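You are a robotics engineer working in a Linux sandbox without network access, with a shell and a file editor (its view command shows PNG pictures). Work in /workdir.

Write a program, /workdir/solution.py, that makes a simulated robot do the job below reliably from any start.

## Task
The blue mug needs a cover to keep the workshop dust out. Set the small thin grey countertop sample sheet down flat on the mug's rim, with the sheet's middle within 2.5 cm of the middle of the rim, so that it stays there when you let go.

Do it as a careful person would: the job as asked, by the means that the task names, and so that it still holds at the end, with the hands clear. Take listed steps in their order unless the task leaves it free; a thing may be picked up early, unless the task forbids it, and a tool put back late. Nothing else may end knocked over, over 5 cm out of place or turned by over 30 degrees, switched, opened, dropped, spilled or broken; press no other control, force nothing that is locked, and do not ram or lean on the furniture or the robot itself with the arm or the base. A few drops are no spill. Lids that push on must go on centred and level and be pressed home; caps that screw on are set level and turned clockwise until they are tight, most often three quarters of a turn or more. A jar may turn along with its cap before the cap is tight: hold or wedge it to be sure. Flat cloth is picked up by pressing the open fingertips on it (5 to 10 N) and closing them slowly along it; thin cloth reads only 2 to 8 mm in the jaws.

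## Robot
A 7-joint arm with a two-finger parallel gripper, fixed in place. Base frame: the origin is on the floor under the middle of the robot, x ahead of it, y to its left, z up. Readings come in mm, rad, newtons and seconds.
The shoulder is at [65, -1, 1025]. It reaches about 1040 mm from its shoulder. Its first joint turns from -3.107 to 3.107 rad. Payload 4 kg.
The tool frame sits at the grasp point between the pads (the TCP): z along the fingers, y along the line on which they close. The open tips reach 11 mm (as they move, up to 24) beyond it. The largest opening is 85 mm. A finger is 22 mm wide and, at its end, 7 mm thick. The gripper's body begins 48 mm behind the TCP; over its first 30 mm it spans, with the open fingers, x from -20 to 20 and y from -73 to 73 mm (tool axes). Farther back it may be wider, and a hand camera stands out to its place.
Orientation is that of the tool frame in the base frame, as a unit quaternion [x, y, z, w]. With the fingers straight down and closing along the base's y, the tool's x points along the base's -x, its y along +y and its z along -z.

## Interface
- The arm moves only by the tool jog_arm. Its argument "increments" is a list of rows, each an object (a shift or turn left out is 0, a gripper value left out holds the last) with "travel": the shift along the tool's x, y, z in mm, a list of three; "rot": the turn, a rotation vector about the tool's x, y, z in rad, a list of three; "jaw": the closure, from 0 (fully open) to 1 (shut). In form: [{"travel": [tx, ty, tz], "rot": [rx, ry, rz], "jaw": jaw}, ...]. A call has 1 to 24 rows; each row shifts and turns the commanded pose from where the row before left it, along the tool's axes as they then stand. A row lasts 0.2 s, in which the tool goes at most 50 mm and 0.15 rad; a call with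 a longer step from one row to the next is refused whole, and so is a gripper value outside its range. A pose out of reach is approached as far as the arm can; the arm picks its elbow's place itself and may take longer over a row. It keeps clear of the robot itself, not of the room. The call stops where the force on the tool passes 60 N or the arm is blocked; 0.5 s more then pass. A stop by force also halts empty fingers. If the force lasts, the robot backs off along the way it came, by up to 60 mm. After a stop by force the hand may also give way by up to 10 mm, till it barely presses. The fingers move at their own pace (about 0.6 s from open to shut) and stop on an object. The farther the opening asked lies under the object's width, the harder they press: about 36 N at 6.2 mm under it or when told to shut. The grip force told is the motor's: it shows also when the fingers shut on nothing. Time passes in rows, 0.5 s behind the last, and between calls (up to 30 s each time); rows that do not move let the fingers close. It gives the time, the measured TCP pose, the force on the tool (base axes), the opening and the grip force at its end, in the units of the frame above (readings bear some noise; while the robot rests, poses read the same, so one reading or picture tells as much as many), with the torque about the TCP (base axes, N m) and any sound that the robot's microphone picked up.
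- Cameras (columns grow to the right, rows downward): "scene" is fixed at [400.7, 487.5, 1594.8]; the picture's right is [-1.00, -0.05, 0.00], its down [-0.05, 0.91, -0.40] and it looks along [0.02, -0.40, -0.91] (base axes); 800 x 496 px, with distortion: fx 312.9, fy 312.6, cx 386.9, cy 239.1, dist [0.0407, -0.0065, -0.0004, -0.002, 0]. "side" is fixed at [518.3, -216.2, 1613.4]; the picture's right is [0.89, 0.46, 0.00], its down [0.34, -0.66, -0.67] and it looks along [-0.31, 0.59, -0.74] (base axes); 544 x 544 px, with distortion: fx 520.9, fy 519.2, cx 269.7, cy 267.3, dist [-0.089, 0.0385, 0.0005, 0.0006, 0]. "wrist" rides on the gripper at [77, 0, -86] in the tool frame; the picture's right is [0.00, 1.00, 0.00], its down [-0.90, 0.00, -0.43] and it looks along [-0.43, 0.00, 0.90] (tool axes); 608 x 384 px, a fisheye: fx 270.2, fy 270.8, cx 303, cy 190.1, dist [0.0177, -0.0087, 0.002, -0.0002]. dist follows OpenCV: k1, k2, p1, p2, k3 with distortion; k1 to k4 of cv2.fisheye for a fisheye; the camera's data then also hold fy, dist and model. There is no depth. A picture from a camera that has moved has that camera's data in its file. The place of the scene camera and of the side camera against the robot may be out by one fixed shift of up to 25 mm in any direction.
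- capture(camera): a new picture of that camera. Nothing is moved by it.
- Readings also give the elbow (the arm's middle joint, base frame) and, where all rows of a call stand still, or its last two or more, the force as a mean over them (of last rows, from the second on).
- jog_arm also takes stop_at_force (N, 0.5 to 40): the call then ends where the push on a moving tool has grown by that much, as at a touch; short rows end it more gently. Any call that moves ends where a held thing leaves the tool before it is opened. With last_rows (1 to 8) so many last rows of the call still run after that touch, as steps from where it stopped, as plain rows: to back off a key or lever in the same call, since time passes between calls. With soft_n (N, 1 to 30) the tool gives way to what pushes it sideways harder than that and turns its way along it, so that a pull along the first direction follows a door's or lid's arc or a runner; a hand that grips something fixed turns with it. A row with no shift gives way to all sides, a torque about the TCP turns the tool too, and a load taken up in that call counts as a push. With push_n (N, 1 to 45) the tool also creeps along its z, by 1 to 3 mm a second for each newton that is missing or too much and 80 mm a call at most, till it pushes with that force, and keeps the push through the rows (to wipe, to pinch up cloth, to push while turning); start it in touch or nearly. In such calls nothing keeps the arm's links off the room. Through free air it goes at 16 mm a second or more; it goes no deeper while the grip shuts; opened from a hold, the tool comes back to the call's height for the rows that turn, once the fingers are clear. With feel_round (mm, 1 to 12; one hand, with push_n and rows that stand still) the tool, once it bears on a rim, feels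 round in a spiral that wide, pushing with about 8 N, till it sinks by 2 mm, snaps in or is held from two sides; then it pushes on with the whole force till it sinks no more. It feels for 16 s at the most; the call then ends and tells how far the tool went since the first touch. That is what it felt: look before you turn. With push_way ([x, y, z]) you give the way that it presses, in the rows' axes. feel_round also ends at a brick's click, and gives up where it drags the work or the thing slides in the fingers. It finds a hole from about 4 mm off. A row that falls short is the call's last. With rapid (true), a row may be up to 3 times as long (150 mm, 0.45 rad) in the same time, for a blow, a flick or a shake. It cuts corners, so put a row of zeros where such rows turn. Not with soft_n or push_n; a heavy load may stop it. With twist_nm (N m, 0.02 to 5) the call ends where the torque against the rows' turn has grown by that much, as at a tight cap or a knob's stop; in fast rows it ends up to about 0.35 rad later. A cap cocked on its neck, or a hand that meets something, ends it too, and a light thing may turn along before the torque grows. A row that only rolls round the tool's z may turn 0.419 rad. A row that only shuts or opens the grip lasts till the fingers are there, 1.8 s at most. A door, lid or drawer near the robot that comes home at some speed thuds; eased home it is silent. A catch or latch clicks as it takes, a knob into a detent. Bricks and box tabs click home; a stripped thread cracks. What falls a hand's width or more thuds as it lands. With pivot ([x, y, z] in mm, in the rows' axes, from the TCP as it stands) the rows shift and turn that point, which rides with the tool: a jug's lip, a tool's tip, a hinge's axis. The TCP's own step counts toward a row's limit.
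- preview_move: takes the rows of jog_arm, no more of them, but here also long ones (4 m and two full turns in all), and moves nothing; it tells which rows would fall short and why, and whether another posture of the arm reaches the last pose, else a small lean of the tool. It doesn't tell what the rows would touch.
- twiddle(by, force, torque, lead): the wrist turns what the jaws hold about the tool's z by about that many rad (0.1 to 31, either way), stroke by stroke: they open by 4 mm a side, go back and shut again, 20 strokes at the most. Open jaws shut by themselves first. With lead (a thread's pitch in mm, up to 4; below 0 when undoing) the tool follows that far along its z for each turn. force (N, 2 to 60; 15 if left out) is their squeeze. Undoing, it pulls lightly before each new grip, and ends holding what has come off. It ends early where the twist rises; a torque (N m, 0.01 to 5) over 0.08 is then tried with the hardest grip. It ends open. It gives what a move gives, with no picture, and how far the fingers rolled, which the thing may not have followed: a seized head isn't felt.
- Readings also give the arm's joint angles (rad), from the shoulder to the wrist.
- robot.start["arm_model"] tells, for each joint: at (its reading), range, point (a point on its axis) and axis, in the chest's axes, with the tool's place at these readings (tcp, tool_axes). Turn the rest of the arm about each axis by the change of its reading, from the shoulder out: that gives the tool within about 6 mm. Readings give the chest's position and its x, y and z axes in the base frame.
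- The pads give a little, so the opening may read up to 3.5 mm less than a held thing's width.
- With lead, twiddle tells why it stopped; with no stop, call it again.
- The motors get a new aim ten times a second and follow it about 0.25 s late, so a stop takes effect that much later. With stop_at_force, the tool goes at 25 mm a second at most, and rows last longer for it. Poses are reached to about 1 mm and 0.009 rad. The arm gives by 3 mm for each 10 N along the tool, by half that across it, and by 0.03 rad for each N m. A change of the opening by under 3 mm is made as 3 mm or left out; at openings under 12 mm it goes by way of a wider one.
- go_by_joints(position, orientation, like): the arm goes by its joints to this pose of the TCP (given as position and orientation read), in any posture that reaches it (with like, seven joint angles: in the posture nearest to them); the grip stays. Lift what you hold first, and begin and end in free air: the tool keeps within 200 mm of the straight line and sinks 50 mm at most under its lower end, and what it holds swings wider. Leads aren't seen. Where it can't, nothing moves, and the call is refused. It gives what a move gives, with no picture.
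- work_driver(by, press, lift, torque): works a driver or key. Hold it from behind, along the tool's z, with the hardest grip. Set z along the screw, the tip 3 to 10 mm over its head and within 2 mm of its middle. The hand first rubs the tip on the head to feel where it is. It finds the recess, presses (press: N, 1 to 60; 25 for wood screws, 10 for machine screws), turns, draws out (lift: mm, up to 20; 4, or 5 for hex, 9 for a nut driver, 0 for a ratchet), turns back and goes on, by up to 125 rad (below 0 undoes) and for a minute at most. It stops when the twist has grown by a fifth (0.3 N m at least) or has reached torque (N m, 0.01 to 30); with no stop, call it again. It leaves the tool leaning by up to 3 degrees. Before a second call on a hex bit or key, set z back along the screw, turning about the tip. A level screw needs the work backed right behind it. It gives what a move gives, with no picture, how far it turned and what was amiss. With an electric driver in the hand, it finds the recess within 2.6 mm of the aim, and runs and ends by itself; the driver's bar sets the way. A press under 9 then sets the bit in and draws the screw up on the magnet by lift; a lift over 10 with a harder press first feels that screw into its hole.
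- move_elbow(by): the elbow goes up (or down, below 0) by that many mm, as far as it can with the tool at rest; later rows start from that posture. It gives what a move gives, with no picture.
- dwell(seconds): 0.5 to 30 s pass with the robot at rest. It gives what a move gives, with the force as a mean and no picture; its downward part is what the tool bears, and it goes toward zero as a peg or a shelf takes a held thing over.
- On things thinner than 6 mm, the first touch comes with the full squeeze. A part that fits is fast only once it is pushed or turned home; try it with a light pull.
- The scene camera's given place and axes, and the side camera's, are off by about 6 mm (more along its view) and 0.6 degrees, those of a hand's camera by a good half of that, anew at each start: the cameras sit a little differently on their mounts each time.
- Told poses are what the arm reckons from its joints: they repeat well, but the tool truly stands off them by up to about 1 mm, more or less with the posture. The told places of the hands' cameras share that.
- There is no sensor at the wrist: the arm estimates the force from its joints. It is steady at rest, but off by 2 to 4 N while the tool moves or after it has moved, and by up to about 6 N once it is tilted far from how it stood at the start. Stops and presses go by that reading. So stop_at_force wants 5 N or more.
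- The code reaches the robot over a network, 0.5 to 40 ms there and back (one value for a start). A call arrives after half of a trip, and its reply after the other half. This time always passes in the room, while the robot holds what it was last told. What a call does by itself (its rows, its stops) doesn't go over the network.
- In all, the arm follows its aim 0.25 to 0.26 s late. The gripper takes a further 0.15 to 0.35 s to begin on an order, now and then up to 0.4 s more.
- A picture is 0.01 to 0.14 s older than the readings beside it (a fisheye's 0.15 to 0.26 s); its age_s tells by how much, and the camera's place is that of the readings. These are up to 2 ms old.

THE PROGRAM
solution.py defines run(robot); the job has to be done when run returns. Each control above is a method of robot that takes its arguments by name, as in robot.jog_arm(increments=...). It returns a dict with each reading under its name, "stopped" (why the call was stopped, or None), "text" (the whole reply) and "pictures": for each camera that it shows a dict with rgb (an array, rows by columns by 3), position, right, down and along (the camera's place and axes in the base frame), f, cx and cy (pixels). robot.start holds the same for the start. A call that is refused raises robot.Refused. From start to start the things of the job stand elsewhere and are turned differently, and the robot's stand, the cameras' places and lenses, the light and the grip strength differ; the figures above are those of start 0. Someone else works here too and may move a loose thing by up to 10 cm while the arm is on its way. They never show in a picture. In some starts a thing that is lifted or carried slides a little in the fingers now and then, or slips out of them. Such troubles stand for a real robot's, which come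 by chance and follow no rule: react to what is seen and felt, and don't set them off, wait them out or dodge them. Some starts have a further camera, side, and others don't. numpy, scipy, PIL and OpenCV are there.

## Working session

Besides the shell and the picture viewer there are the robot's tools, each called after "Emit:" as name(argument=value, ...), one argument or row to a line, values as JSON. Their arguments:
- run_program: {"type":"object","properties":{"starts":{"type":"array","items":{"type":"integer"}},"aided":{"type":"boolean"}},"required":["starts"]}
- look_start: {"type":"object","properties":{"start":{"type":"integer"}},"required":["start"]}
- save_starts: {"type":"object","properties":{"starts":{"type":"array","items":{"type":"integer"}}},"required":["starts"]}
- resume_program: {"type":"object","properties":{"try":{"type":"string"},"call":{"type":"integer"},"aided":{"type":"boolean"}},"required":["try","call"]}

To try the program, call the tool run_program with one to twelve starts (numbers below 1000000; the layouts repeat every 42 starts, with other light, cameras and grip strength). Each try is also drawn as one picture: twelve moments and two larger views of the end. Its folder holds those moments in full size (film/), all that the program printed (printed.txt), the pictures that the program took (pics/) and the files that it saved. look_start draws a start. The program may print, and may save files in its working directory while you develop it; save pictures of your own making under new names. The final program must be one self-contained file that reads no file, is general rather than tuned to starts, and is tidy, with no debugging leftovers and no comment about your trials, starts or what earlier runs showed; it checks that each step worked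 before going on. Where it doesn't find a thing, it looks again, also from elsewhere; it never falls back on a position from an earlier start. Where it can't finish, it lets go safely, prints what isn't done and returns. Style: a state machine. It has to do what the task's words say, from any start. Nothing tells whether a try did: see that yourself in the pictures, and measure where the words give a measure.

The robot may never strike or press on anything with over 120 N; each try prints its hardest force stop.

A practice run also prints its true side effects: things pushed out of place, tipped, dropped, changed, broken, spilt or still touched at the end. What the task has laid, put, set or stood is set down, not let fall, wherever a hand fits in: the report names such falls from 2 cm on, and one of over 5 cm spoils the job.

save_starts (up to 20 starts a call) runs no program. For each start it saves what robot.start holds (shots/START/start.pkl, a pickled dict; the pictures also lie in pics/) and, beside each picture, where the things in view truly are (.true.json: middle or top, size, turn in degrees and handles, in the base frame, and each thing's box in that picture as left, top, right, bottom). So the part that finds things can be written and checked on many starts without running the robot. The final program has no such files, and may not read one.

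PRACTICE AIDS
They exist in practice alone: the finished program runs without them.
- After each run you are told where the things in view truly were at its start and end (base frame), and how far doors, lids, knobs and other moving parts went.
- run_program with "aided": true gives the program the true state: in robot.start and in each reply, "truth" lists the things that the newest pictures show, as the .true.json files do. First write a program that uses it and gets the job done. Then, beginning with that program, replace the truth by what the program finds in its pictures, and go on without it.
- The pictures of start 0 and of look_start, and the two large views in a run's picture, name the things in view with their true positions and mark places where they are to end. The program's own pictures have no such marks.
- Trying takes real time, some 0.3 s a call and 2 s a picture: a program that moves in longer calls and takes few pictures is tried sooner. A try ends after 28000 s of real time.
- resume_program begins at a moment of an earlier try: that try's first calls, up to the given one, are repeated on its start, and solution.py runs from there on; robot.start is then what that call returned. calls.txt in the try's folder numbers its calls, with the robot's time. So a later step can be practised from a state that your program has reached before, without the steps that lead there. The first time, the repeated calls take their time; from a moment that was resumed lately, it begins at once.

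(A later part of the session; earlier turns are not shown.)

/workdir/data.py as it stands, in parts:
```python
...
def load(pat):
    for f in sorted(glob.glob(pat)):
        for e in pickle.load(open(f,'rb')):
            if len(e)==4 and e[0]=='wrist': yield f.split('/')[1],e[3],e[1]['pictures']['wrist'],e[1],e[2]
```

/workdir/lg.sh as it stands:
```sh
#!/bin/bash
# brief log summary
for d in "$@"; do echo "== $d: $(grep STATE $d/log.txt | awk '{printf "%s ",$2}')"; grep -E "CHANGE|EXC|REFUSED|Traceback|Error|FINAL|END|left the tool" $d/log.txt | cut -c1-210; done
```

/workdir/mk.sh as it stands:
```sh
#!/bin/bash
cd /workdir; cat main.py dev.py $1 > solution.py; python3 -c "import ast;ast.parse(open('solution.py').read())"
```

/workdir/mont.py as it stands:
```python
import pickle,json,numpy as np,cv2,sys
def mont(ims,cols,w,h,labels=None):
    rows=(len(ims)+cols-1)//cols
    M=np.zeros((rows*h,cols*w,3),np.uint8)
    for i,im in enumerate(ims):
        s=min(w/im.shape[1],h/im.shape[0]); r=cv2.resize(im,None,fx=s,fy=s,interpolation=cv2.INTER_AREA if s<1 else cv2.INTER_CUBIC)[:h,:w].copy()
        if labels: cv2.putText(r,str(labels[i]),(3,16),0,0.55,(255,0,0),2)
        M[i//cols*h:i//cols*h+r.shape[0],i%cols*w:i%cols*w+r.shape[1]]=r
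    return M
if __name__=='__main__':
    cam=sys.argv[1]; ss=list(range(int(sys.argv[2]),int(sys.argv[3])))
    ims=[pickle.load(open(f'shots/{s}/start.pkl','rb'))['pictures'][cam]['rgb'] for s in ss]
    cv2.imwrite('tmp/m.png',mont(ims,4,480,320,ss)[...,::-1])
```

```bash
cd /workdir; grep -H INHAND runs/013_*/log.txt | grep -v "tilt 0" | cut -c1-120; sed -n '/STATE grip/,$p' runs/013_start12/log.txt | cut -c1-190; sed -n '/STATE check/,$p' runs/013_start7/log.txt | cut -c1-190
```

```text
runs/013_start0/log.txt:   INHAND [18.7, -0.0, 19.3] tilt 1 [997.0, 1002.0]
runs/013_start0/log.txt:   INHAND [19.1, -0.1, 19.4] tilt 1 [984.0, 989.0]
runs/013_start10/log.txt:   INHAND [23.8, 0.6, 20.6] tilt 3 [992.0, 1002.0]
runs/013_start10/log.txt:   INHAND [23.8, 0.9, 20.7] tilt 3 [993.0, 1003.0]
runs/013_start10/log.txt:   INHAND [24.5, 0.4, 20.8] tilt 2 [984.0, 991.0]
runs/013_start12/log.txt:   INHAND [20.5, -0.0, 20.5] tilt 4 [991.0, 1002.0]
runs/013_start12/log.txt:   INHAND [19.8, 0.1, 23.8] tilt 9 [985.0, 1004.0]
runs/013_start14/log.txt:   INHAND [19.1, -0.2, 20.7] tilt 3 [993.0, 1002.0]
runs/013_start14/log.txt:   INHAND [19.2, -0.3, 20.2] tilt 3 [992.0, 1002.0]
runs/013_start14/log.txt:   INHAND [19.5, 0.0, 19.9] tilt 2 [984.0, 991.0]
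runs/013_start6/log.txt:   INHAND [5.7, -0.0, 23.0] tilt 4 [992.0, 1002.0]
runs/013_start6/log.txt:   INHAND [5.9, -0.1, 22.4] tilt 4 [993.0, 1003.0]
STATE grip
   #44 jog_arm 24 {'stop_at_force': 5.0} t 72.0 p [509.7, 410.8, 904.1] F [0.7, 1.2, -0.5] w 78.4 gf 0.0 j [0.63, 0.85, -0.24, 1.04, 0.18, 1.28, 1.5] 
   #45 jog_arm 15 {'stop_at_force': 5.0} t 73.5 p [510.1, 411.5, 902.5] F [1.0, 0.6, 0.8] w 78.4 gf 0.3 j [0.63, 0.85, -0.24, 1.04, 0.18, 1.27, 1.5] STOP stopped in row 5: the force on the t
   #47 capture wrist
     sheet [495.9, 425.8, 896.4] 134.7 score 0.83 reach 130 
   #48 jog_arm 8  t 79.2 p [510.1, 411.7, 909.6] F [1.3, 2.7, 2.1] w 52.5 gf 16.3 j [0.63, 0.84, -0.24, 1.03, 0.18, 1.29, 1.51] 
   #50 capture wrist
   INHAND [20.1, 0.2, 18.6] tilt 0 [889.0, 893.0]
   #51 jog_arm 2  t 81.2 p [509.9, 411.8, 922.0] F [2.3, 2.6, -0.6] w 52.5 gf 16.1 j [0.64, 0.83, -0.24, 1.01, 0.18, 1.32, 1.5] 
   est top 894.4 888.7 mug [341.6, 386.7, 991.4] n 3 err [-0.4, -0.6] herr [-6.0, 4.0] sheet [495.9, 425.8, 896.4] 135 grip 135 0 20
STATE carry
   #52 jog_arm 5  t 82.8 p [509.6, 411.5, 1017.6] F [0.9, 2.3, -1.5] w 52.5 gf 15.5 j [0.65, 0.79, -0.25, 0.78, 0.18, 1.59, 1.52] 
   #53 jog_arm 5  t 84.3 p [429.0, 388.4, 1017.7] F [2.1, 0.9, -1.4] w 51.8 gf 15.9 j [0.72, 0.57, -0.17, 1.17, 0.09, 1.4, 0.94] 
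   #55 capture wrist
   INHAND [20.5, -0.0, 20.5] tilt 4 [991.0, 1002.0]
     sheet [493.8, 423.7, 896.4] 134.0 score 0.62 reach 30 
     rim [338.6, 387.3, 989.4] score 0.85 (True,)
   est top 894.4 888.7 mug [338.6, 387.3, 989.4] n 3 err [-3.4, -0.0] herr [-6.0, 4.0] sheet [495.9, 425.8, 896.4] 135 grip 135 0 20
STATE set_down
   #56 jog_arm 4  t 86.9 p [343.2, 367.8, 1017.9] F [0.4, 1.9, -0.9] w 51.8 gf 15.1 j [0.78, 0.4, -0.2, 1.45, 0.08, 1.29, 0.83] 
   #58 capture wrist
   INHAND [19.8, 0.1, 23.8] tilt 9 [985.0, 1004.0]
     sheet [492.3, 422.9, 898.4] 131.4 score 0.37 reach 30 
     rim [337.7, 386.7, 989.4] score 0.56 (False,)
   #59 jog_arm 1  t 88.9 p [348.0, 369.2, 1014.2] F [1.5, 2.1, -1.7] w 51.8 gf 14.3 j [0.77, 0.42, -0.2, 1.44, 0.08, 1.29, 0.84] 
   #60 jog_arm 11 {'stop_at_force': 5.0} t 90.8 p [348.1, 369.0, 1009.0] F [1.9, 1.2, -0.9] w 57.0 gf 0.1 j [0.77, 0.42, -0.2, 1.46, 0.08, 1.27, 0.84] STOP stopped in row 7: the held thing l
   EXC Slipped ['set_down:840', 'feel_down:477', 'glide:438']
   est top 894.4 888.7 mug [338.6, 387.3, 989.4] n 3 err [-3.4, -0.0] herr [-6.0, 4.0] sheet [495.9, 425.8, 896.4] 135 grip 135 0 20
STATE recover
   #61 jog_arm 1  t 91.9 p [348.2, 369.3, 1009.4] F [1.4, 1.0, -1.5] w 64.3 gf 0.1 j [0.77, 0.42, -0.2, 1.46, 0.09, 1.27, 0.84] 
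   #62 jog_arm 2  t 92.8 p [347.7, 368.7, 1058.2] F [1.8, 1.8, -1.4] w 64.3 gf 0.0 j [0.77, 0.39, -0.21, 1.34, 0.08, 1.41, 0.84] 
   #63 jog_arm 1  t 94.0 p [347.6, 368.6, 1058.4] F [1.7, 1.3, -1.2] w 85.1 gf 0.1 j [0.77, 0.39, -0.21, 1.34, 0.08, 1.41, 0.84] 
   est top 894.4 888.7 mug [338.6, 387.3, 989.4] n 3 err [-3.4, -0.0] herr [-6.0, 4.0] sheet [495.9, 425.8, 896.4] 135 grip 135 0 20
STATE find_mug
   #64 capture scene
   CHANGE cou [339.0, 387.0, 994.0] -76.0 -> [347.0, 391.0, 986.0] -75.0 tilt 0
   #65 capture side
   #66 jog_arm 11  t 96.8 p [327.6, 371.6, 1103.6] F [-0.2, 1.1, -1.3] w 85.1 gf 0.0 j [0.8, 0.04, -0.15, 1.72, 0.0, 0.93, 0.0] 
   #68 capture wrist
     sheet [343.1, 391.3, 991.4] 104.0 score 0.41 reach 60 
     rim [338.0, 389.5, 989.4] score 0.70 (False,)
   est top 894.4 888.7 mug [338.0, 389.5, 989.4] n 3 err [-4.0, 2.5] herr [-5.0, 5.0] sheet [343.1, 391.3, 991.4] 104 grip 135 0 20
STATE check
   #69 jog_arm 1  t 98.8 p [327.6, 371.6, 1103.7] F [-0.2, 1.0, -1.4] w 85.1 gf 0.0 j [0.8, 0.05, -0.15, 1.72, 0.0, 0.93, 0.0] 
   #71 capture wrist
     sheet [342.9, 391.3, 991.4] 104.0 score 0.41 reach 60 
     rim [337.8, 389.5, 989.4] score 0.70 (False,)
   est top 894.4 888.7 mug [337.8, 389.5, 989.4] n 3 err [-4.2, 2.5] herr [-5.0, 5.0] sheet [342.9, 391.3, 991.4] 104 grip 135 0 20
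FINAL [5.0, 4.0, 986.0] tilt 0
END t 99.9 cpu 7.9
STATE check
   #47 jog_arm 2  t 65.2 p [332.3, 419.4, 1060.2] F [0.0, 0.8, -2.2] w 63.9 gf 0.0 j [0.97, 0.33, -0.03, 1.43, 0.01, 1.2, -0.02] 
   #48 jog_arm 1  t 66.3 p [332.5, 420.0, 1059.6] F [-0.2, 0.4, -1.2] w 85.2 gf 0.0 j [0.97, 0.33, -0.03, 1.43, 0.01, 1.2, -0.02] 
   #50 capture wrist
     sheet [338.6, 433.3, 999.5] 55.3 score 0.21 reach 60 
   est top 898.5 890.0 mug [338.8, 433.7, 993.5] n 3 err [1.5, 2.6] herr [-8.0, 2.0] sheet [753.9, 153.1, 892.5] 135 grip 314 10 20
STATE find_mug
   #51 capture scene
   #52 capture side
   #53 jog_arm 3  t 68.8 p [328.0, 417.1, 1105.4] F [0.2, 1.1, -0.7] w 85.2 gf 0.1 j [0.96, 0.14, -0.04, 1.61, 0.02, 0.96, -0.02] 
   #55 capture wrist
     sheet [337.9, 432.6, 995.5] 56.0 score 0.42 reach 60 
     rim [334.9, 432.6, 993.5] score 0.76 (False,)
   est top 898.5 890.0 mug [334.9, 432.6, 993.5] n 3 err [-2.4, 1.5] herr [-8.0, 2.0] sheet [337.9, 432.6, 995.5] 56 grip 314 10 20
STATE check
   #56 jog_arm 1  t 70.7 p [328.3, 417.1, 1104.9] F [0.7, 1.4, -0.7] w 85.2 gf 0.0 j [0.96, 0.14, -0.04, 1.61, 0.01, 0.96, -0.02] 
   #58 capture wrist
     sheet [337.6, 432.4, 995.5] 56.0 score 0.42 reach 60 
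     rim [334.6, 432.4, 993.5] score 0.76 (False,)
   est top 898.5 890.0 mug [334.6, 432.4, 993.5] n 3 err [-2.8, 1.3] herr [-8.0, 2.0] sheet [337.6, 432.4, 995.5] 56 grip 314 10 20
FINAL [3.7, 0.9, 986.0] tilt 0
END t 71.7 cpu 5.2
```

```bash
cd /workdir; sed -n '/STATE drag/,/STATE recover/p' runs/013_start14/log.txt | cut -c1-190; grep -h "grip " runs/013_*/log.txt | grep est | awk '{print $(NF-1),$NF}' | uniq | tr '\n' ';'
```

```text
STATE drag
   #15 jog_arm 1  t 19.3 p [442.9, 386.8, 1104.3] F [0.0, -0.1, -0.7] w 85.2 gf 0.0 j [0.77, 0.25, -0.02, 1.48, 0.01, 0.98, -0.0] 
   #17 capture wrist
     rim [471.0, 310.8, 983.4] score 0.19 (True,)
     sheet [457.7, 400.8, 890.4] 134.7 score 0.75 reach 130 
   #18 jog_arm 1  t 22.2 p [442.9, 386.7, 1104.1] F [-0.3, -0.4, -0.6] w 0.0 gf 26.4 j [0.77, 0.25, -0.02, 1.48, 0.01, 0.98, -0.0] 
   #19 jog_arm 9  t 24.6 p [438.1, 420.6, 1058.3] F [0.2, -1.3, -0.1] w 0.0 gf 26.4 j [0.78, 0.64, -0.12, 0.92, 0.07, 1.58, 0.46] 
   #20 jog_arm 4 {'stop_at_force': 12.0} t 29.5 p [438.3, 420.3, 947.1] F [0.2, -1.6, 0.3] w 0.0 gf 26.5 j [0.77, 0.69, -0.12, 1.19, 0.08, 1.26, 0.44] 
   #21 jog_arm 24 {'stop_at_force': 5.0} t 34.9 p [438.4, 420.5, 916.9] F [0.7, 0.2, 0.8] w 0.0 gf 27.1 j [0.77, 0.71, -0.12, 1.24, 0.09, 1.18, 0.44] STOP stopped in row 24: the force on the
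   #22 jog_arm 8 {'push_n': 6.0} t 37.0 p [489.6, 450.8, 916.7] F [-0.5, -0.9, 5.9] w 0.0 gf 27.4 j [0.76, 0.86, -0.12, 0.95, 0.09, 1.34, 0.48] 
   #23 jog_arm 1  t 37.7 p [490.4, 450.1, 936.7] F [0.9, -1.7, -0.4] w 0.0 gf 26.4 j [0.76, 0.85, -0.12, 0.9, 0.09, 1.4, 0.49] 
   #24 jog_arm 1  t 38.4 p [489.5, 451.5, 942.2] F [-0.4, -0.1, -0.4] w 0.0 gf 26.6 j [0.76, 0.84, -0.12, 0.91, 0.09, 1.39, 0.48] 
   #25 jog_arm 5  t 40.0 p [489.2, 451.2, 1057.6] F [1.0, -0.3, -1.7] w 0.0 gf 26.5 j [0.78, 0.84, -0.12, 0.54, 0.09, 1.76, 0.5] 
   est top 888.4 None mug [458.1, 291.0, 983.4] n 13 err [-2.2, 4.5] herr [-59.0, 151.0] sheet [509.7, 430.8, 890.4] 135
STATE recover
STATE drag
   #44 jog_arm 5  t 67.8 p [498.4, 441.3, 1060.2] F [0.2, 0.3, -0.4] w 78.0 gf 0.1 j [0.83, 0.85, 0.18, 0.52, -0.13, 1.79, -1.52] 
   #45 jog_arm 16  t 71.5 p [493.4, 341.9, 1105.6] F [0.2, -0.5, 0.9] w 78.0 gf 0.0 j [0.64, 0.26, -0.04, 1.46, 0.01, 0.98, -0.01] 
   #47 capture wrist
     rim [460.3, 292.3, 985.4] score 0.77 (True,)
     sheet [505.2, 355.2, 890.4] 133.3 score 0.76 reach 130 
   #48 jog_arm 1  t 74.4 p [493.2, 341.8, 1105.6] F [0.6, 0.2, 0.3] w 0.0 gf 27.6 j [0.63, 0.26, -0.04, 1.45, 0.01, 0.98, -0.0] 
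   #49 jog_arm 4  t 75.7 p [505.3, 355.3, 1060.3] F [0.8, -0.6, 0.3] w 0.0 gf 26.5 j [0.66, 0.66, -0.02, 0.88, 0.02, 1.61, -0.01] 
   #50 jog_arm 4 {'stop_at_force': 12.0} t 80.7 p [505.9, 354.9, 949.0] F [1.2, -0.5, 0.2] w 0.0 gf 27.2 j [0.65, 0.7, -0.03, 1.16, 0.02, 1.28, -0.01] 
   #51 jog_arm 24 {'stop_at_force': 5.0} t 86.2 p [505.8, 355.3, 916.8] F [0.2, 0.3, -0.4] w 0.0 gf 27.0 j [0.65, 0.72, -0.04, 1.22, 0.03, 1.2, -0.01] STOP stopped in row 24: the force on th
   #52 jog_arm 8 {'push_n': 6.0} t 88.3 p [564.3, 356.1, 916.9] F [-2.0, -0.1, 8.2] w 0.0 gf 26.9 j [0.6, 0.84, -0.03, 0.99, 0.02, 1.31, 0.05] 
   #53 jog_arm 1  t 89.0 p [565.8, 354.0, 937.3] F [0.8, -0.1, -0.7] w 0.0 gf 27.5 j [0.6, 0.83, -0.03, 0.95, 0.02, 1.37, 0.05] 
   #54 jog_arm 1  t 89.8 p [563.7, 356.8, 941.9] F [0.1, -0.3, -1.9] w 0.0 gf 27.7 j [0.6, 0.83, -0.03, 0.94, 0.02, 1.38, 0.05] 
   #55 jog_arm 5  t 91.3 p [563.4, 356.9, 1060.0] F [1.0, 1.1, -1.0] w 0.0 gf 27.0 j [0.61, 0.83, -0.03, 0.56, 0.02, 1.76, 0.05] 
   est top 890.4 None mug [460.3, 292.3, 985.4] n 2 err [-0.0, 5.8] herr [1.0, 6.0] sheet [565.2, 355.2, 890.4] 133
STATE recover
0 20;20 28;0 20;10 20;
```

```bash
cd /workdir; for d in runs/013_*; do echo "$d $(sed -n '/STATE grip/,$p' $d/log.txt | awk '/jog_arm/{for(i=1;i<=NF;i++){if($i=="w")w=$(i+1); if($i=="gf")g=$(i+1); if($i=="t")t=$(i+1)}; if(w<55) printf "%s/%s ",w,g} /INHAND/{printf "[z%s T%s] ",$4,$6}')"; done | cut -c1-260; cat runs/013_start12/calls.txt | sed -n '50,62p' | cut -c1-250
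```

```text
runs/013_start0 52.4/21.3 [z18.8] T0] 52.4/21.0 52.4/20.9 52.4/21.1 52.4/21.1 52.4/20.7 [z18.6] T0] 52.4/21.6 52.4/21.4 [z19.3] T1] 52.4/21.1 52.4/20.4 [z19.4] T1] 
runs/013_start10 52.4/18.2 [z19.0] T0] 52.4/17.2 52.4/18.2 52.0/16.9 [z20.6] T3] 52.0/17.3 [z20.7] T3] 52.0/17.3 52.0/17.2 [z20.8] T2] 
runs/013_start12 52.5/16.3 [z18.6] T0] 52.5/16.1 52.5/15.5 51.8/15.9 [z20.5] T4] 51.8/15.1 [z23.8] T9] 51.8/14.3 
runs/013_start14 52.0/18.0 [z18.5] T0] 52.0/17.9 52.0/17.7 52.0/17.6 [z20.7] T3] 52.0/17.6 [z20.2] T3] 52.0/17.7 52.0/17.0 [z19.9] T2] 
runs/013_start2 52.0/19.6 [z25.7] T0] 52.0/19.1 52.0/20.4 52.0/20.0 [z24.9] T0] 52.0/19.6 [z25.6] T0] 52.0/20.0 52.0/19.8 [z25.8] T0] 
runs/013_start28 52.5/20.9 [z18.8] T0] 52.5/20.4 52.5/21.1 52.5/20.8 [z19.0] T0] 52.5/20.7 [z18.6] T0] 52.5/21.4 52.1/20.6 [z18.9] T0] 
runs/013_start3 52.0/19.7 [z18.2] T0] 52.0/19.9 52.0/19.8 52.0/20.1 [z18.0] T0] 52.0/19.8 [z18.0] T0] 52.0/19.4 52.0/19.8 [z18.4] T0] 
runs/013_start32 52.4/29.0 [z18.8] T0] 52.4/28.8 52.4/29.7 52.4/29.1 [z18.7] T0] 52.4/28.8 [z19.0] T0] 52.4/28.8 52.4/29.1 [z19.1] T0] 
runs/013_start39 52.0/19.2 [z18.0] T0] 52.0/19.1 52.0/19.0 52.0/19.2 52.0/20.0 [z18.5] T0] 52.0/19.2 [z18.2] T0] 52.0/19.2 52.0/19.5 [z18.4] T0] 
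runs/013_start5 52.3/19.7 [z18.7] T0] 52.3/18.8 52.3/20.1 52.3/20.4 [z18.3] T0] 52.3/19.2 [z19.2] T0] 52.3/19.9 52.3/19.5 [z19.0] T0] 
runs/013_start6 52.0/18.5 [z21.8] T0] 52.0/18.6 52.0/19.0 52.0/18.3 52.0/18.7 [z23.0] T4] 52.0/18.5 [z22.4] T4] 52.0/18.3 52.0/18.6 [z21.9] T0] 
runs/013_start7 51.9/20.4 [z23.7] T0] 51.9/20.0 51.9/20.3 51.9/20.1 51.9/19.7 51.9/20.3 [z23.0] T0] 51.9/20.3 [z23.0] T0] 51.9/19.9 51.9/20.2 [z23.6] T0] 
50 80.3 s capture
51 81.2 s jog_arm
52 82.8 s jog_arm
53 84.3 s jog_arm
54 85.3 s dwell
55 85.4 s capture
56 86.9 s jog_arm
57 87.9 s dwell
58 88.0 s capture
59 88.9 s jog_arm
60 90.8 s jog_arm
61 91.9 s jog_arm
62 92.8 s jog_arm
```

```bash
cd /workdir; python3 - <<'E'
import pickle,cv2
from mont import mont
ims=[];lab=[]
for r in('013_start12','013_start10','013_start6'):
    L=[e for e in pickle.load(open(f'runs/{r}/log.pkl','rb')) if e[0]=='wrist' and e[2]['gripper_force']>3 and e[2]['width']>40]
    for e in L[:3]: ims.append(e[1]['pictures']['wrist']['rgb'][40:340,130:480]); lab.append(r+e[3])
cv2.imwrite('tmp/m.png',mont(ims,3,525,450,lab)[...,::-1])
E
```

```text
(no output)
```

View /workdir/tmp/m.png

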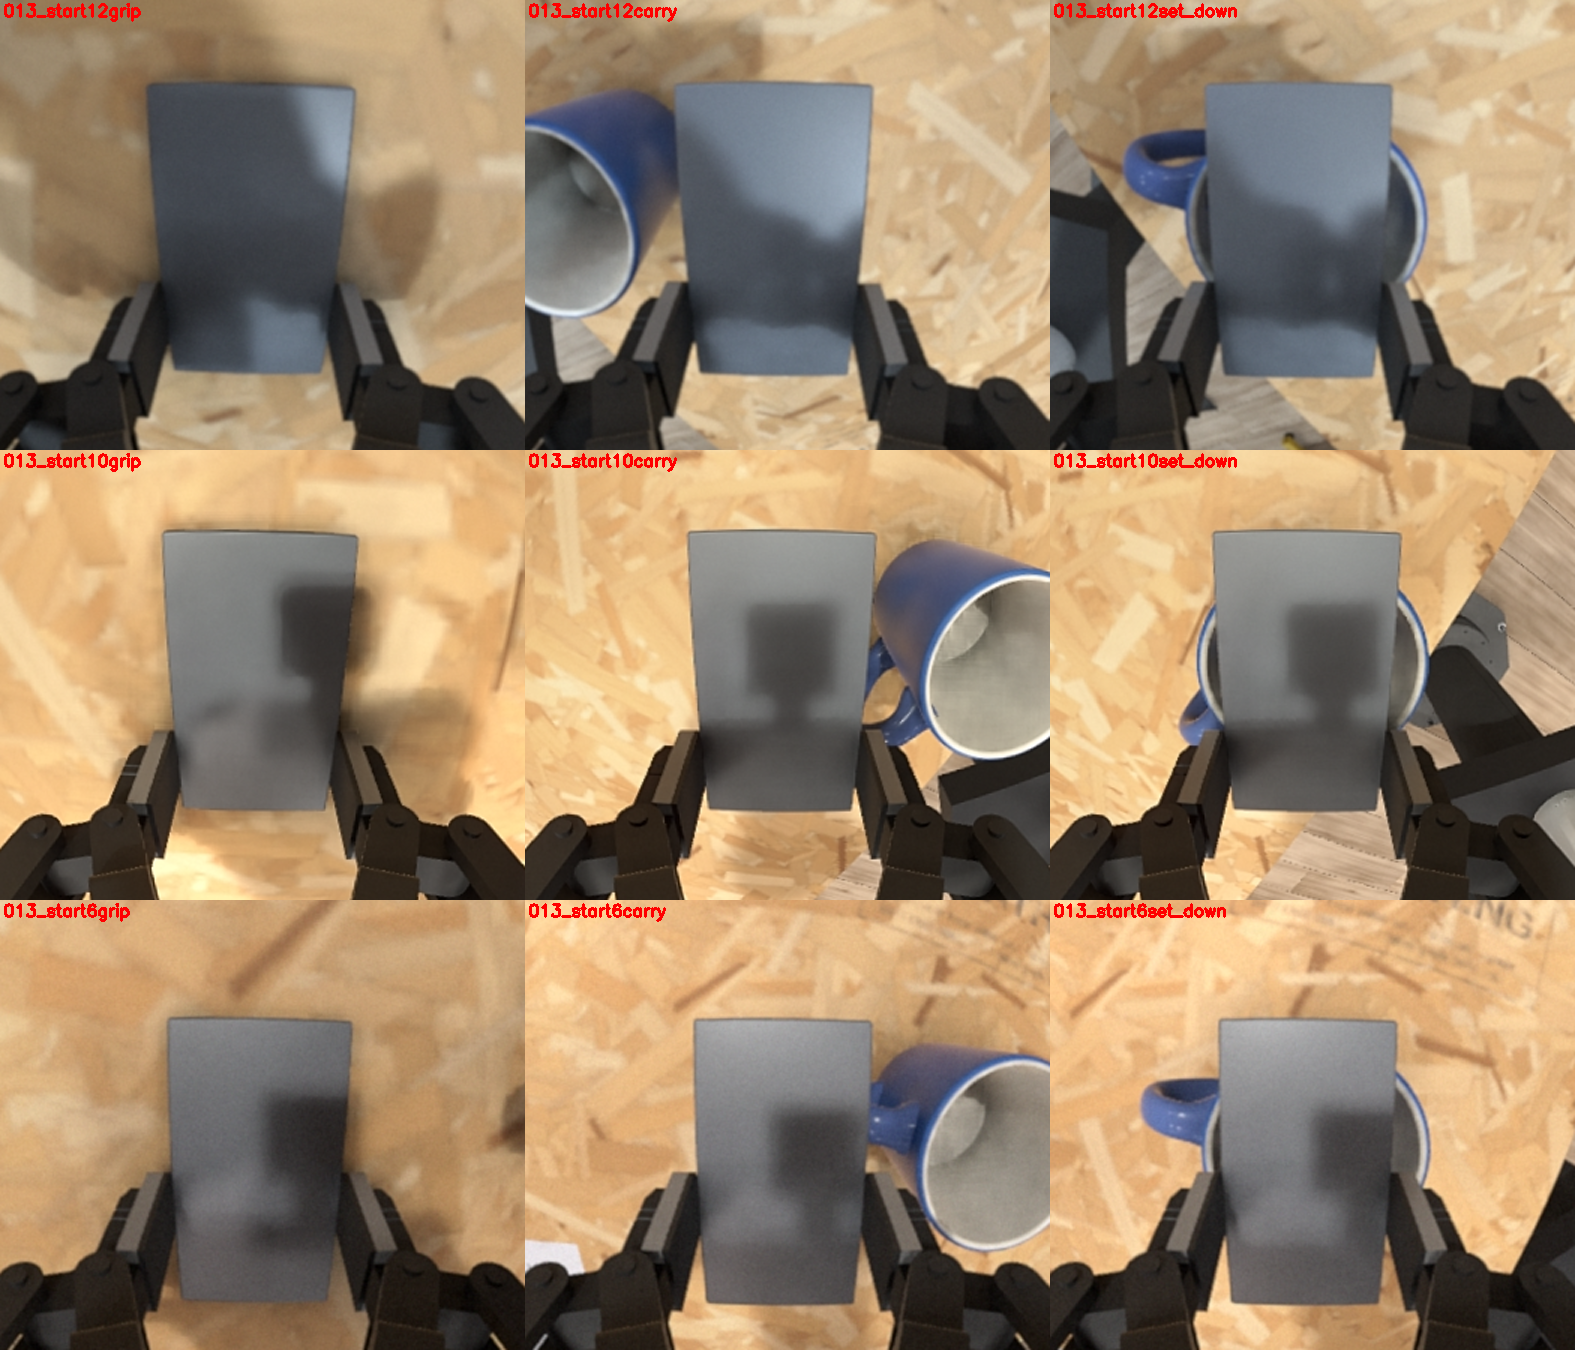

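```bash
cd /workdir; cat > hookA.py <<'E'
OPEN_PINCH = 45.0
def _hook(job, px):
    import builtins
    global print
    print = _p
E
./mk.sh hookA.py
cat > gf.sh <<'E'
#!/bin/bash
for d in "$@"; do echo "$d $(sed -n '/STATE grip/,$p' $d/log.txt | awk '/jog_arm/{for(i=1;i<=NF;i++){if($i=="w")w=$(i+1); if($i=="gf")g=$(i+1)}; if(w<60 && !p){printf "%s/%s ",w,g; p=1}; if(w>60)p=0} /left the tool/{printf "LOST(%s,z%s) ",w,$11} /INHAND/{printf "[x%s z%s T%s] ",$2,$4,$6}' | tr -d '[],')"; done | cut -c1-260
E
chmod +x gf.sh
```

```text
(no output)
```

Emit:
run_program(
  starts=[10,12,14,6,11,4,8,9],
  aided=true,
)

```text
start 10: the program ran to its end; ended at 143 s after 94 calls; force stops 0; side effects: none; picture: runs/014_start10/film.png
truly, at the start (base frame, mm): countertop sample middle [539.0, 399.0, 891.0], turned -45.0 degrees; mug middle [489.0, 272.0, 936.0], turned 111.0 degrees
truly, at the end (base frame, mm): countertop sample middle [496.0, 257.0, 986.0], turned -171.0 degrees; mug middle [489.0, 272.0, 936.0], turned 111.0 degrees; cut list middle [537.0, 648.0, 889.0], its own corners [[413.0, 660.0, 889.0], [616.0, 552.0, 889.0], [661.0, 636.0, 889.0], [458.0, 744.0, 889.0]], 100% lying open

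start 12: the program ran to its end; ended at 100 s after 68 calls; force stops 0; side effects: none; picture: runs/014_start12/film.png
truly, at the start (base frame, mm): countertop sample middle [438.0, 429.0, 891.0], turned -45.0 degrees; mug middle [323.0, 387.0, 936.0], turned -179.0 degrees
truly, at the end (base frame, mm): countertop sample middle [315.0, 434.0, 986.0], turned 89.0 degrees; mug middle [295.0, 433.0, 936.0], turned -177.0 degrees; cut list middle [466.0, 648.0, 889.0], its own corners [[343.0, 660.0, 889.0], [546.0, 552.0, 889.0], [590.0, 636.0, 889.0], [387.0, 744.0, 889.0]], 100% lying open

start 14: the program ran to its end; ended at 94 s after 68 calls; force stops 0; side effects: none; picture: runs/014_start14/film.png
truly, at the start (base frame, mm): countertop sample middle [459.0, 398.0, 891.0], turned -45.0 degrees; mug middle [446.0, 299.0, 936.0], turned 139.0 degrees
truly, at the end (base frame, mm): countertop sample middle [460.0, 289.0, 986.0], turned -20.0 degrees; mug middle [446.0, 299.0, 936.0], turned 139.0 degrees; cut list middle [502.0, 613.0, 889.0], its own corners [[378.0, 625.0, 889.0], [581.0, 517.0, 889.0], [626.0, 601.0, 889.0], [423.0, 708.0, 889.0]], 100% lying open

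start 6: the program ran to its end; ended at 114 s after 82 calls; force stops 0; side effects: none; picture: runs/014_start6/film.png
truly, at the start (base frame, mm): countertop sample middle [620.0, 371.0, 891.0], turned -45.0 degrees; mug middle [527.0, 316.0, 936.0], turned 49.0 degrees; cut list middle [466.0, 648.0, 889.0], its own corners [[343.0, 660.0, 889.0], [546.0, 552.0, 889.0], [590.0, 636.0, 889.0], [387.0, 744.0, 889.0]], 100% lying open
truly, at the end (base frame, mm): countertop sample middle [515.0, 305.0, 986.0], turned 94.0 degrees; mug middle [527.0, 316.0, 936.0], turned 49.0 degrees; cut list middle [466.0, 648.0, 889.0], its own corners [[343.0, 660.0, 889.0], [546.0, 552.0, 889.0], [590.0, 636.0, 889.0], [387.0, 744.0, 889.0]], 100% lying open
truly, parts that move: island near middle drawer slides from 0 (shut) to 420 (open) mm: 0 at the start, 0 to 0 on the way, 0 at the end

start 11: the program ran to its end; ended at 72 s after 52 calls; force stops 0; side effects: none; picture: runs/014_start11/film.png
truly, at the start (base frame, mm): countertop sample middle [481.0, 335.0, 891.0], turned -45.0 degrees; mug middle [383.0, 519.0, 936.0], turned 51.0 degrees
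truly, at the end (base frame, mm): countertop sample middle [375.0, 501.0, 986.0], turned 34.0 degrees; mug middle [383.0, 520.0, 936.0], turned 51.0 degrees; cut list middle [573.0, 613.0, 889.0], its own corners [[449.0, 625.0, 889.0], [652.0, 517.0, 889.0], [696.0, 601.0, 889.0], [493.0, 708.0, 889.0]], 100% lying open

start 4: the program ran to its end; ended at 81 s after 58 calls; force stops 0; side effects: none; picture: runs/014_start4/film.png
truly, at the start (base frame, mm): countertop sample middle [368.0, 217.0, 891.0], turned -45.0 degrees; mug middle [342.0, 374.0, 936.0], turned 92.0 degrees
truly, at the end (base frame, mm): countertop sample middle [346.0, 353.0, 986.0], turned 47.0 degrees; mug middle [342.0, 374.0, 936.0], turned 92.0 degrees; cut list middle [502.0, 542.0, 889.0], its own corners [[378.0, 554.0, 889.0], [581.0, 446.0, 889.0], [626.0, 530.0, 889.0], [423.0, 638.0, 889.0]], 100% lying open

start 8: the program ran to its end; ended at 64 s after 48 calls; force stops 0; side effects: none; picture: runs/014_start8/film.png
truly, at the start (base frame, mm): countertop sample middle [508.0, 214.0, 891.0], turned -45.0 degrees; mug middle [402.0, 386.0, 936.0], turned -25.0 degrees
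truly, at the end (base frame, mm): countertop sample middle [388.0, 392.0, 986.0], turned 35.0 degrees; mug middle [402.0, 386.0, 936.0], turned -25.0 degrees; cut list middle [502.0, 613.0, 889.0], its own corners [[378.0, 625.0, 889.0], [581.0, 517.0, 889.0], [626.0, 601.0, 889.0], [423.0, 708.0, 889.0]], 100% lying open

start 9: the program ran to its end; ended at 91 s after 65 calls; force stops 0; side effects: none; picture: runs/014_start9/film.png
truly, at the start (base frame, mm): countertop sample middle [562.0, 79.0, 891.0], turned -45.0 degrees; mug middle [394.0, 329.0, 936.0], turned 50.0 degrees
truly, at the end (base frame, mm): countertop sample middle [385.0, 314.0, 986.0], turned 55.0 degrees; mug middle [394.0, 329.0, 936.0], turned 50.0 degrees; cut list middle [466.0, 577.0, 889.0], its own corners [[343.0, 589.0, 889.0], [546.0, 481.0, 889.0], [590.0, 565.0, 889.0], [387.0, 673.0, 889.0]], 100% lying open; island near top drawer middle [578.0, 412.0, 738.0], slid to 0.0 (shut 0.0, open 420.0)
truly, parts that move: island near top drawer slides from 0 (shut) to 420 (open) mm: 0 at the start, 0 to 0 on the way, 0 at the end; island near middle drawer slides from 0 (shut) to 420 (open) mm: 0 at the start, 0 to 0 on the way, 0 at the end
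```

```bash
cd /workdir; ./gf.sh runs/014_*; ./lg.sh runs/014_*
```

```text
runs/014_start10 52.4/25.5 x23.8 z19.1 T0 52.0/24.7 x25.5 z18.8 T0 x24.6 z19.2 T0 x24.3 z18.8 T0 x24.7 z19.0 T0 
runs/014_start11 52.0/22.5 x19.5 z18.8 T0 x19.1 z20.0 T3 x18.8 z23.2 T7 LOST(45.6z1009.0) 
runs/014_start12 52.5/16.2 x20.4 z18.6 T0 x19.9 z19.7 T2 x20.5 z20.4 T2 x19.7 z19.0 T0 
runs/014_start14 52.0/21.9 x20.2 z19.0 T0 x19.5 z19.2 T0 x20.0 z18.9 T0 x19.4 z19.0 T0 
runs/014_start4 52.0/22.8 x20.2 z18.6 T0 x20.4 z19.0 T0 x20.6 z18.9 T0 x20.6 z18.6 T0 
runs/014_start6 52.5/19.4 x-18.0 z18.5 T0 x-17.2 z18.3 T0 x-17.6 z18.8 T0 x-17.6 z18.6 T0 x-17.3 z18.1 T0 x-17.9 z18.6 T0 x-17.4 z18.6 T0 
runs/014_start8 51.8/24.5 x20.8 z18.4 T0 x21.2 z19.1 T0 x21.1 z19.1 T0 x20.8 z18.8 T0 
runs/014_start9 52.9/18.5 x23.5 z18.5 T0 x23.1 z18.8 T0 x23.2 z19.0 T0 x23.2 z18.5 T0 
== runs/014_start10: find_mug find_sheet approach grip recover find_mug find_sheet approach recover find_mug find_sheet approach grip carry set_down check 
   EXC Slipped ['grip:803', 'move:448', 'glide:438']
   CHANGE cou [541.0, 402.0, 891.0] -46.0 -> [463.0, 432.0, 891.0] -45.0 tilt 0
FINAL [0.2, 2.7, 986.0] tilt 0
END t 143.4 cpu 12.1
== runs/014_start11: find_mug find_sheet approach grip carry set_down recover find_mug check 
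   #41 jog_arm 11 {'stop_at_force': 5.0} t 62.8 p [353.7, 496.9, 1009.0] F [-0.1, -1.0, 1.8] w 45.6 gf 0.1 j [1.06, 0.68, 0.05, 0.99, -0.02, 1.47, -0.44] STOP stopped in row 7: the held thing left the tool; th
   EXC Slipped ['set_down:840', 'feel_down:477', 'glide:438']
   CHANGE cou [374.0, 504.0, 995.0] 33.0 -> [375.0, 501.0, 986.0] 34.0 tilt 0
FINAL [4.0, -4.2, 986.0] tilt 0
END t 71.6 cpu 5.0
== runs/014_start12: find_mug find_sheet approach drag recover find_mug find_sheet approach grip carry set_down check 
   CHANGE cou [438.0, 429.0, 891.0] -45.0 -> [497.0, 429.0, 891.0] -44.0 tilt 0
   CHANGE mug [323.0, 387.0, 936.0] -179.0 -> [295.0, 433.0, 936.0] -177.0 tilt 0
FINAL [1.0, 0.0, 986.0] tilt 0
END t 100.3 cpu 7.8
== runs/014_start14: find_mug find_sheet approach drag recover find_mug find_sheet approach grip carry set_down check 
   CHANGE cou [459.0, 398.0, 891.0] -45.0 -> [510.0, 427.0, 891.0] -45.0 tilt 0
FINAL [-0.3, 2.5, 986.0] tilt 0
END t 94.1 cpu 7.8
== runs/014_start4: find_mug find_sheet approach approach grip carry set_down check 
   CHANGE cou [368.0, 217.0, 891.0] -45.0 -> [461.0, 243.0, 891.0] -43.0 tilt 0
FINAL [3.3, -2.0, 986.0] tilt 0
END t 81.4 cpu 5.6
== runs/014_start6: find_mug find_sheet approach drag recover find_mug find_sheet approach grip carry set_down carry set_down check 
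   CHANGE cou [620.0, 371.0, 891.0] -45.0 -> [643.0, 317.0, 891.0] -46.0 tilt 0
FINAL [0.5, 3.3, 986.0] tilt 0
END t 114.4 cpu 9.8
== runs/014_start8: find_mug find_sheet approach grip carry set_down check 
FINAL [3.2, -2.0, 986.0] tilt 0
END t 64.0 cpu 5.0
== runs/014_start9: find_mug find_sheet approach recover find_mug find_sheet approach grip carry set_down check 
   CHANGE cou [562.0, 79.0, 891.0] -45.0 -> [587.0, 174.0, 891.0] -46.0 tilt 0
FINAL [3.2, -0.4, 986.0] tilt 0
END t 91.2 cpu 8.4
```

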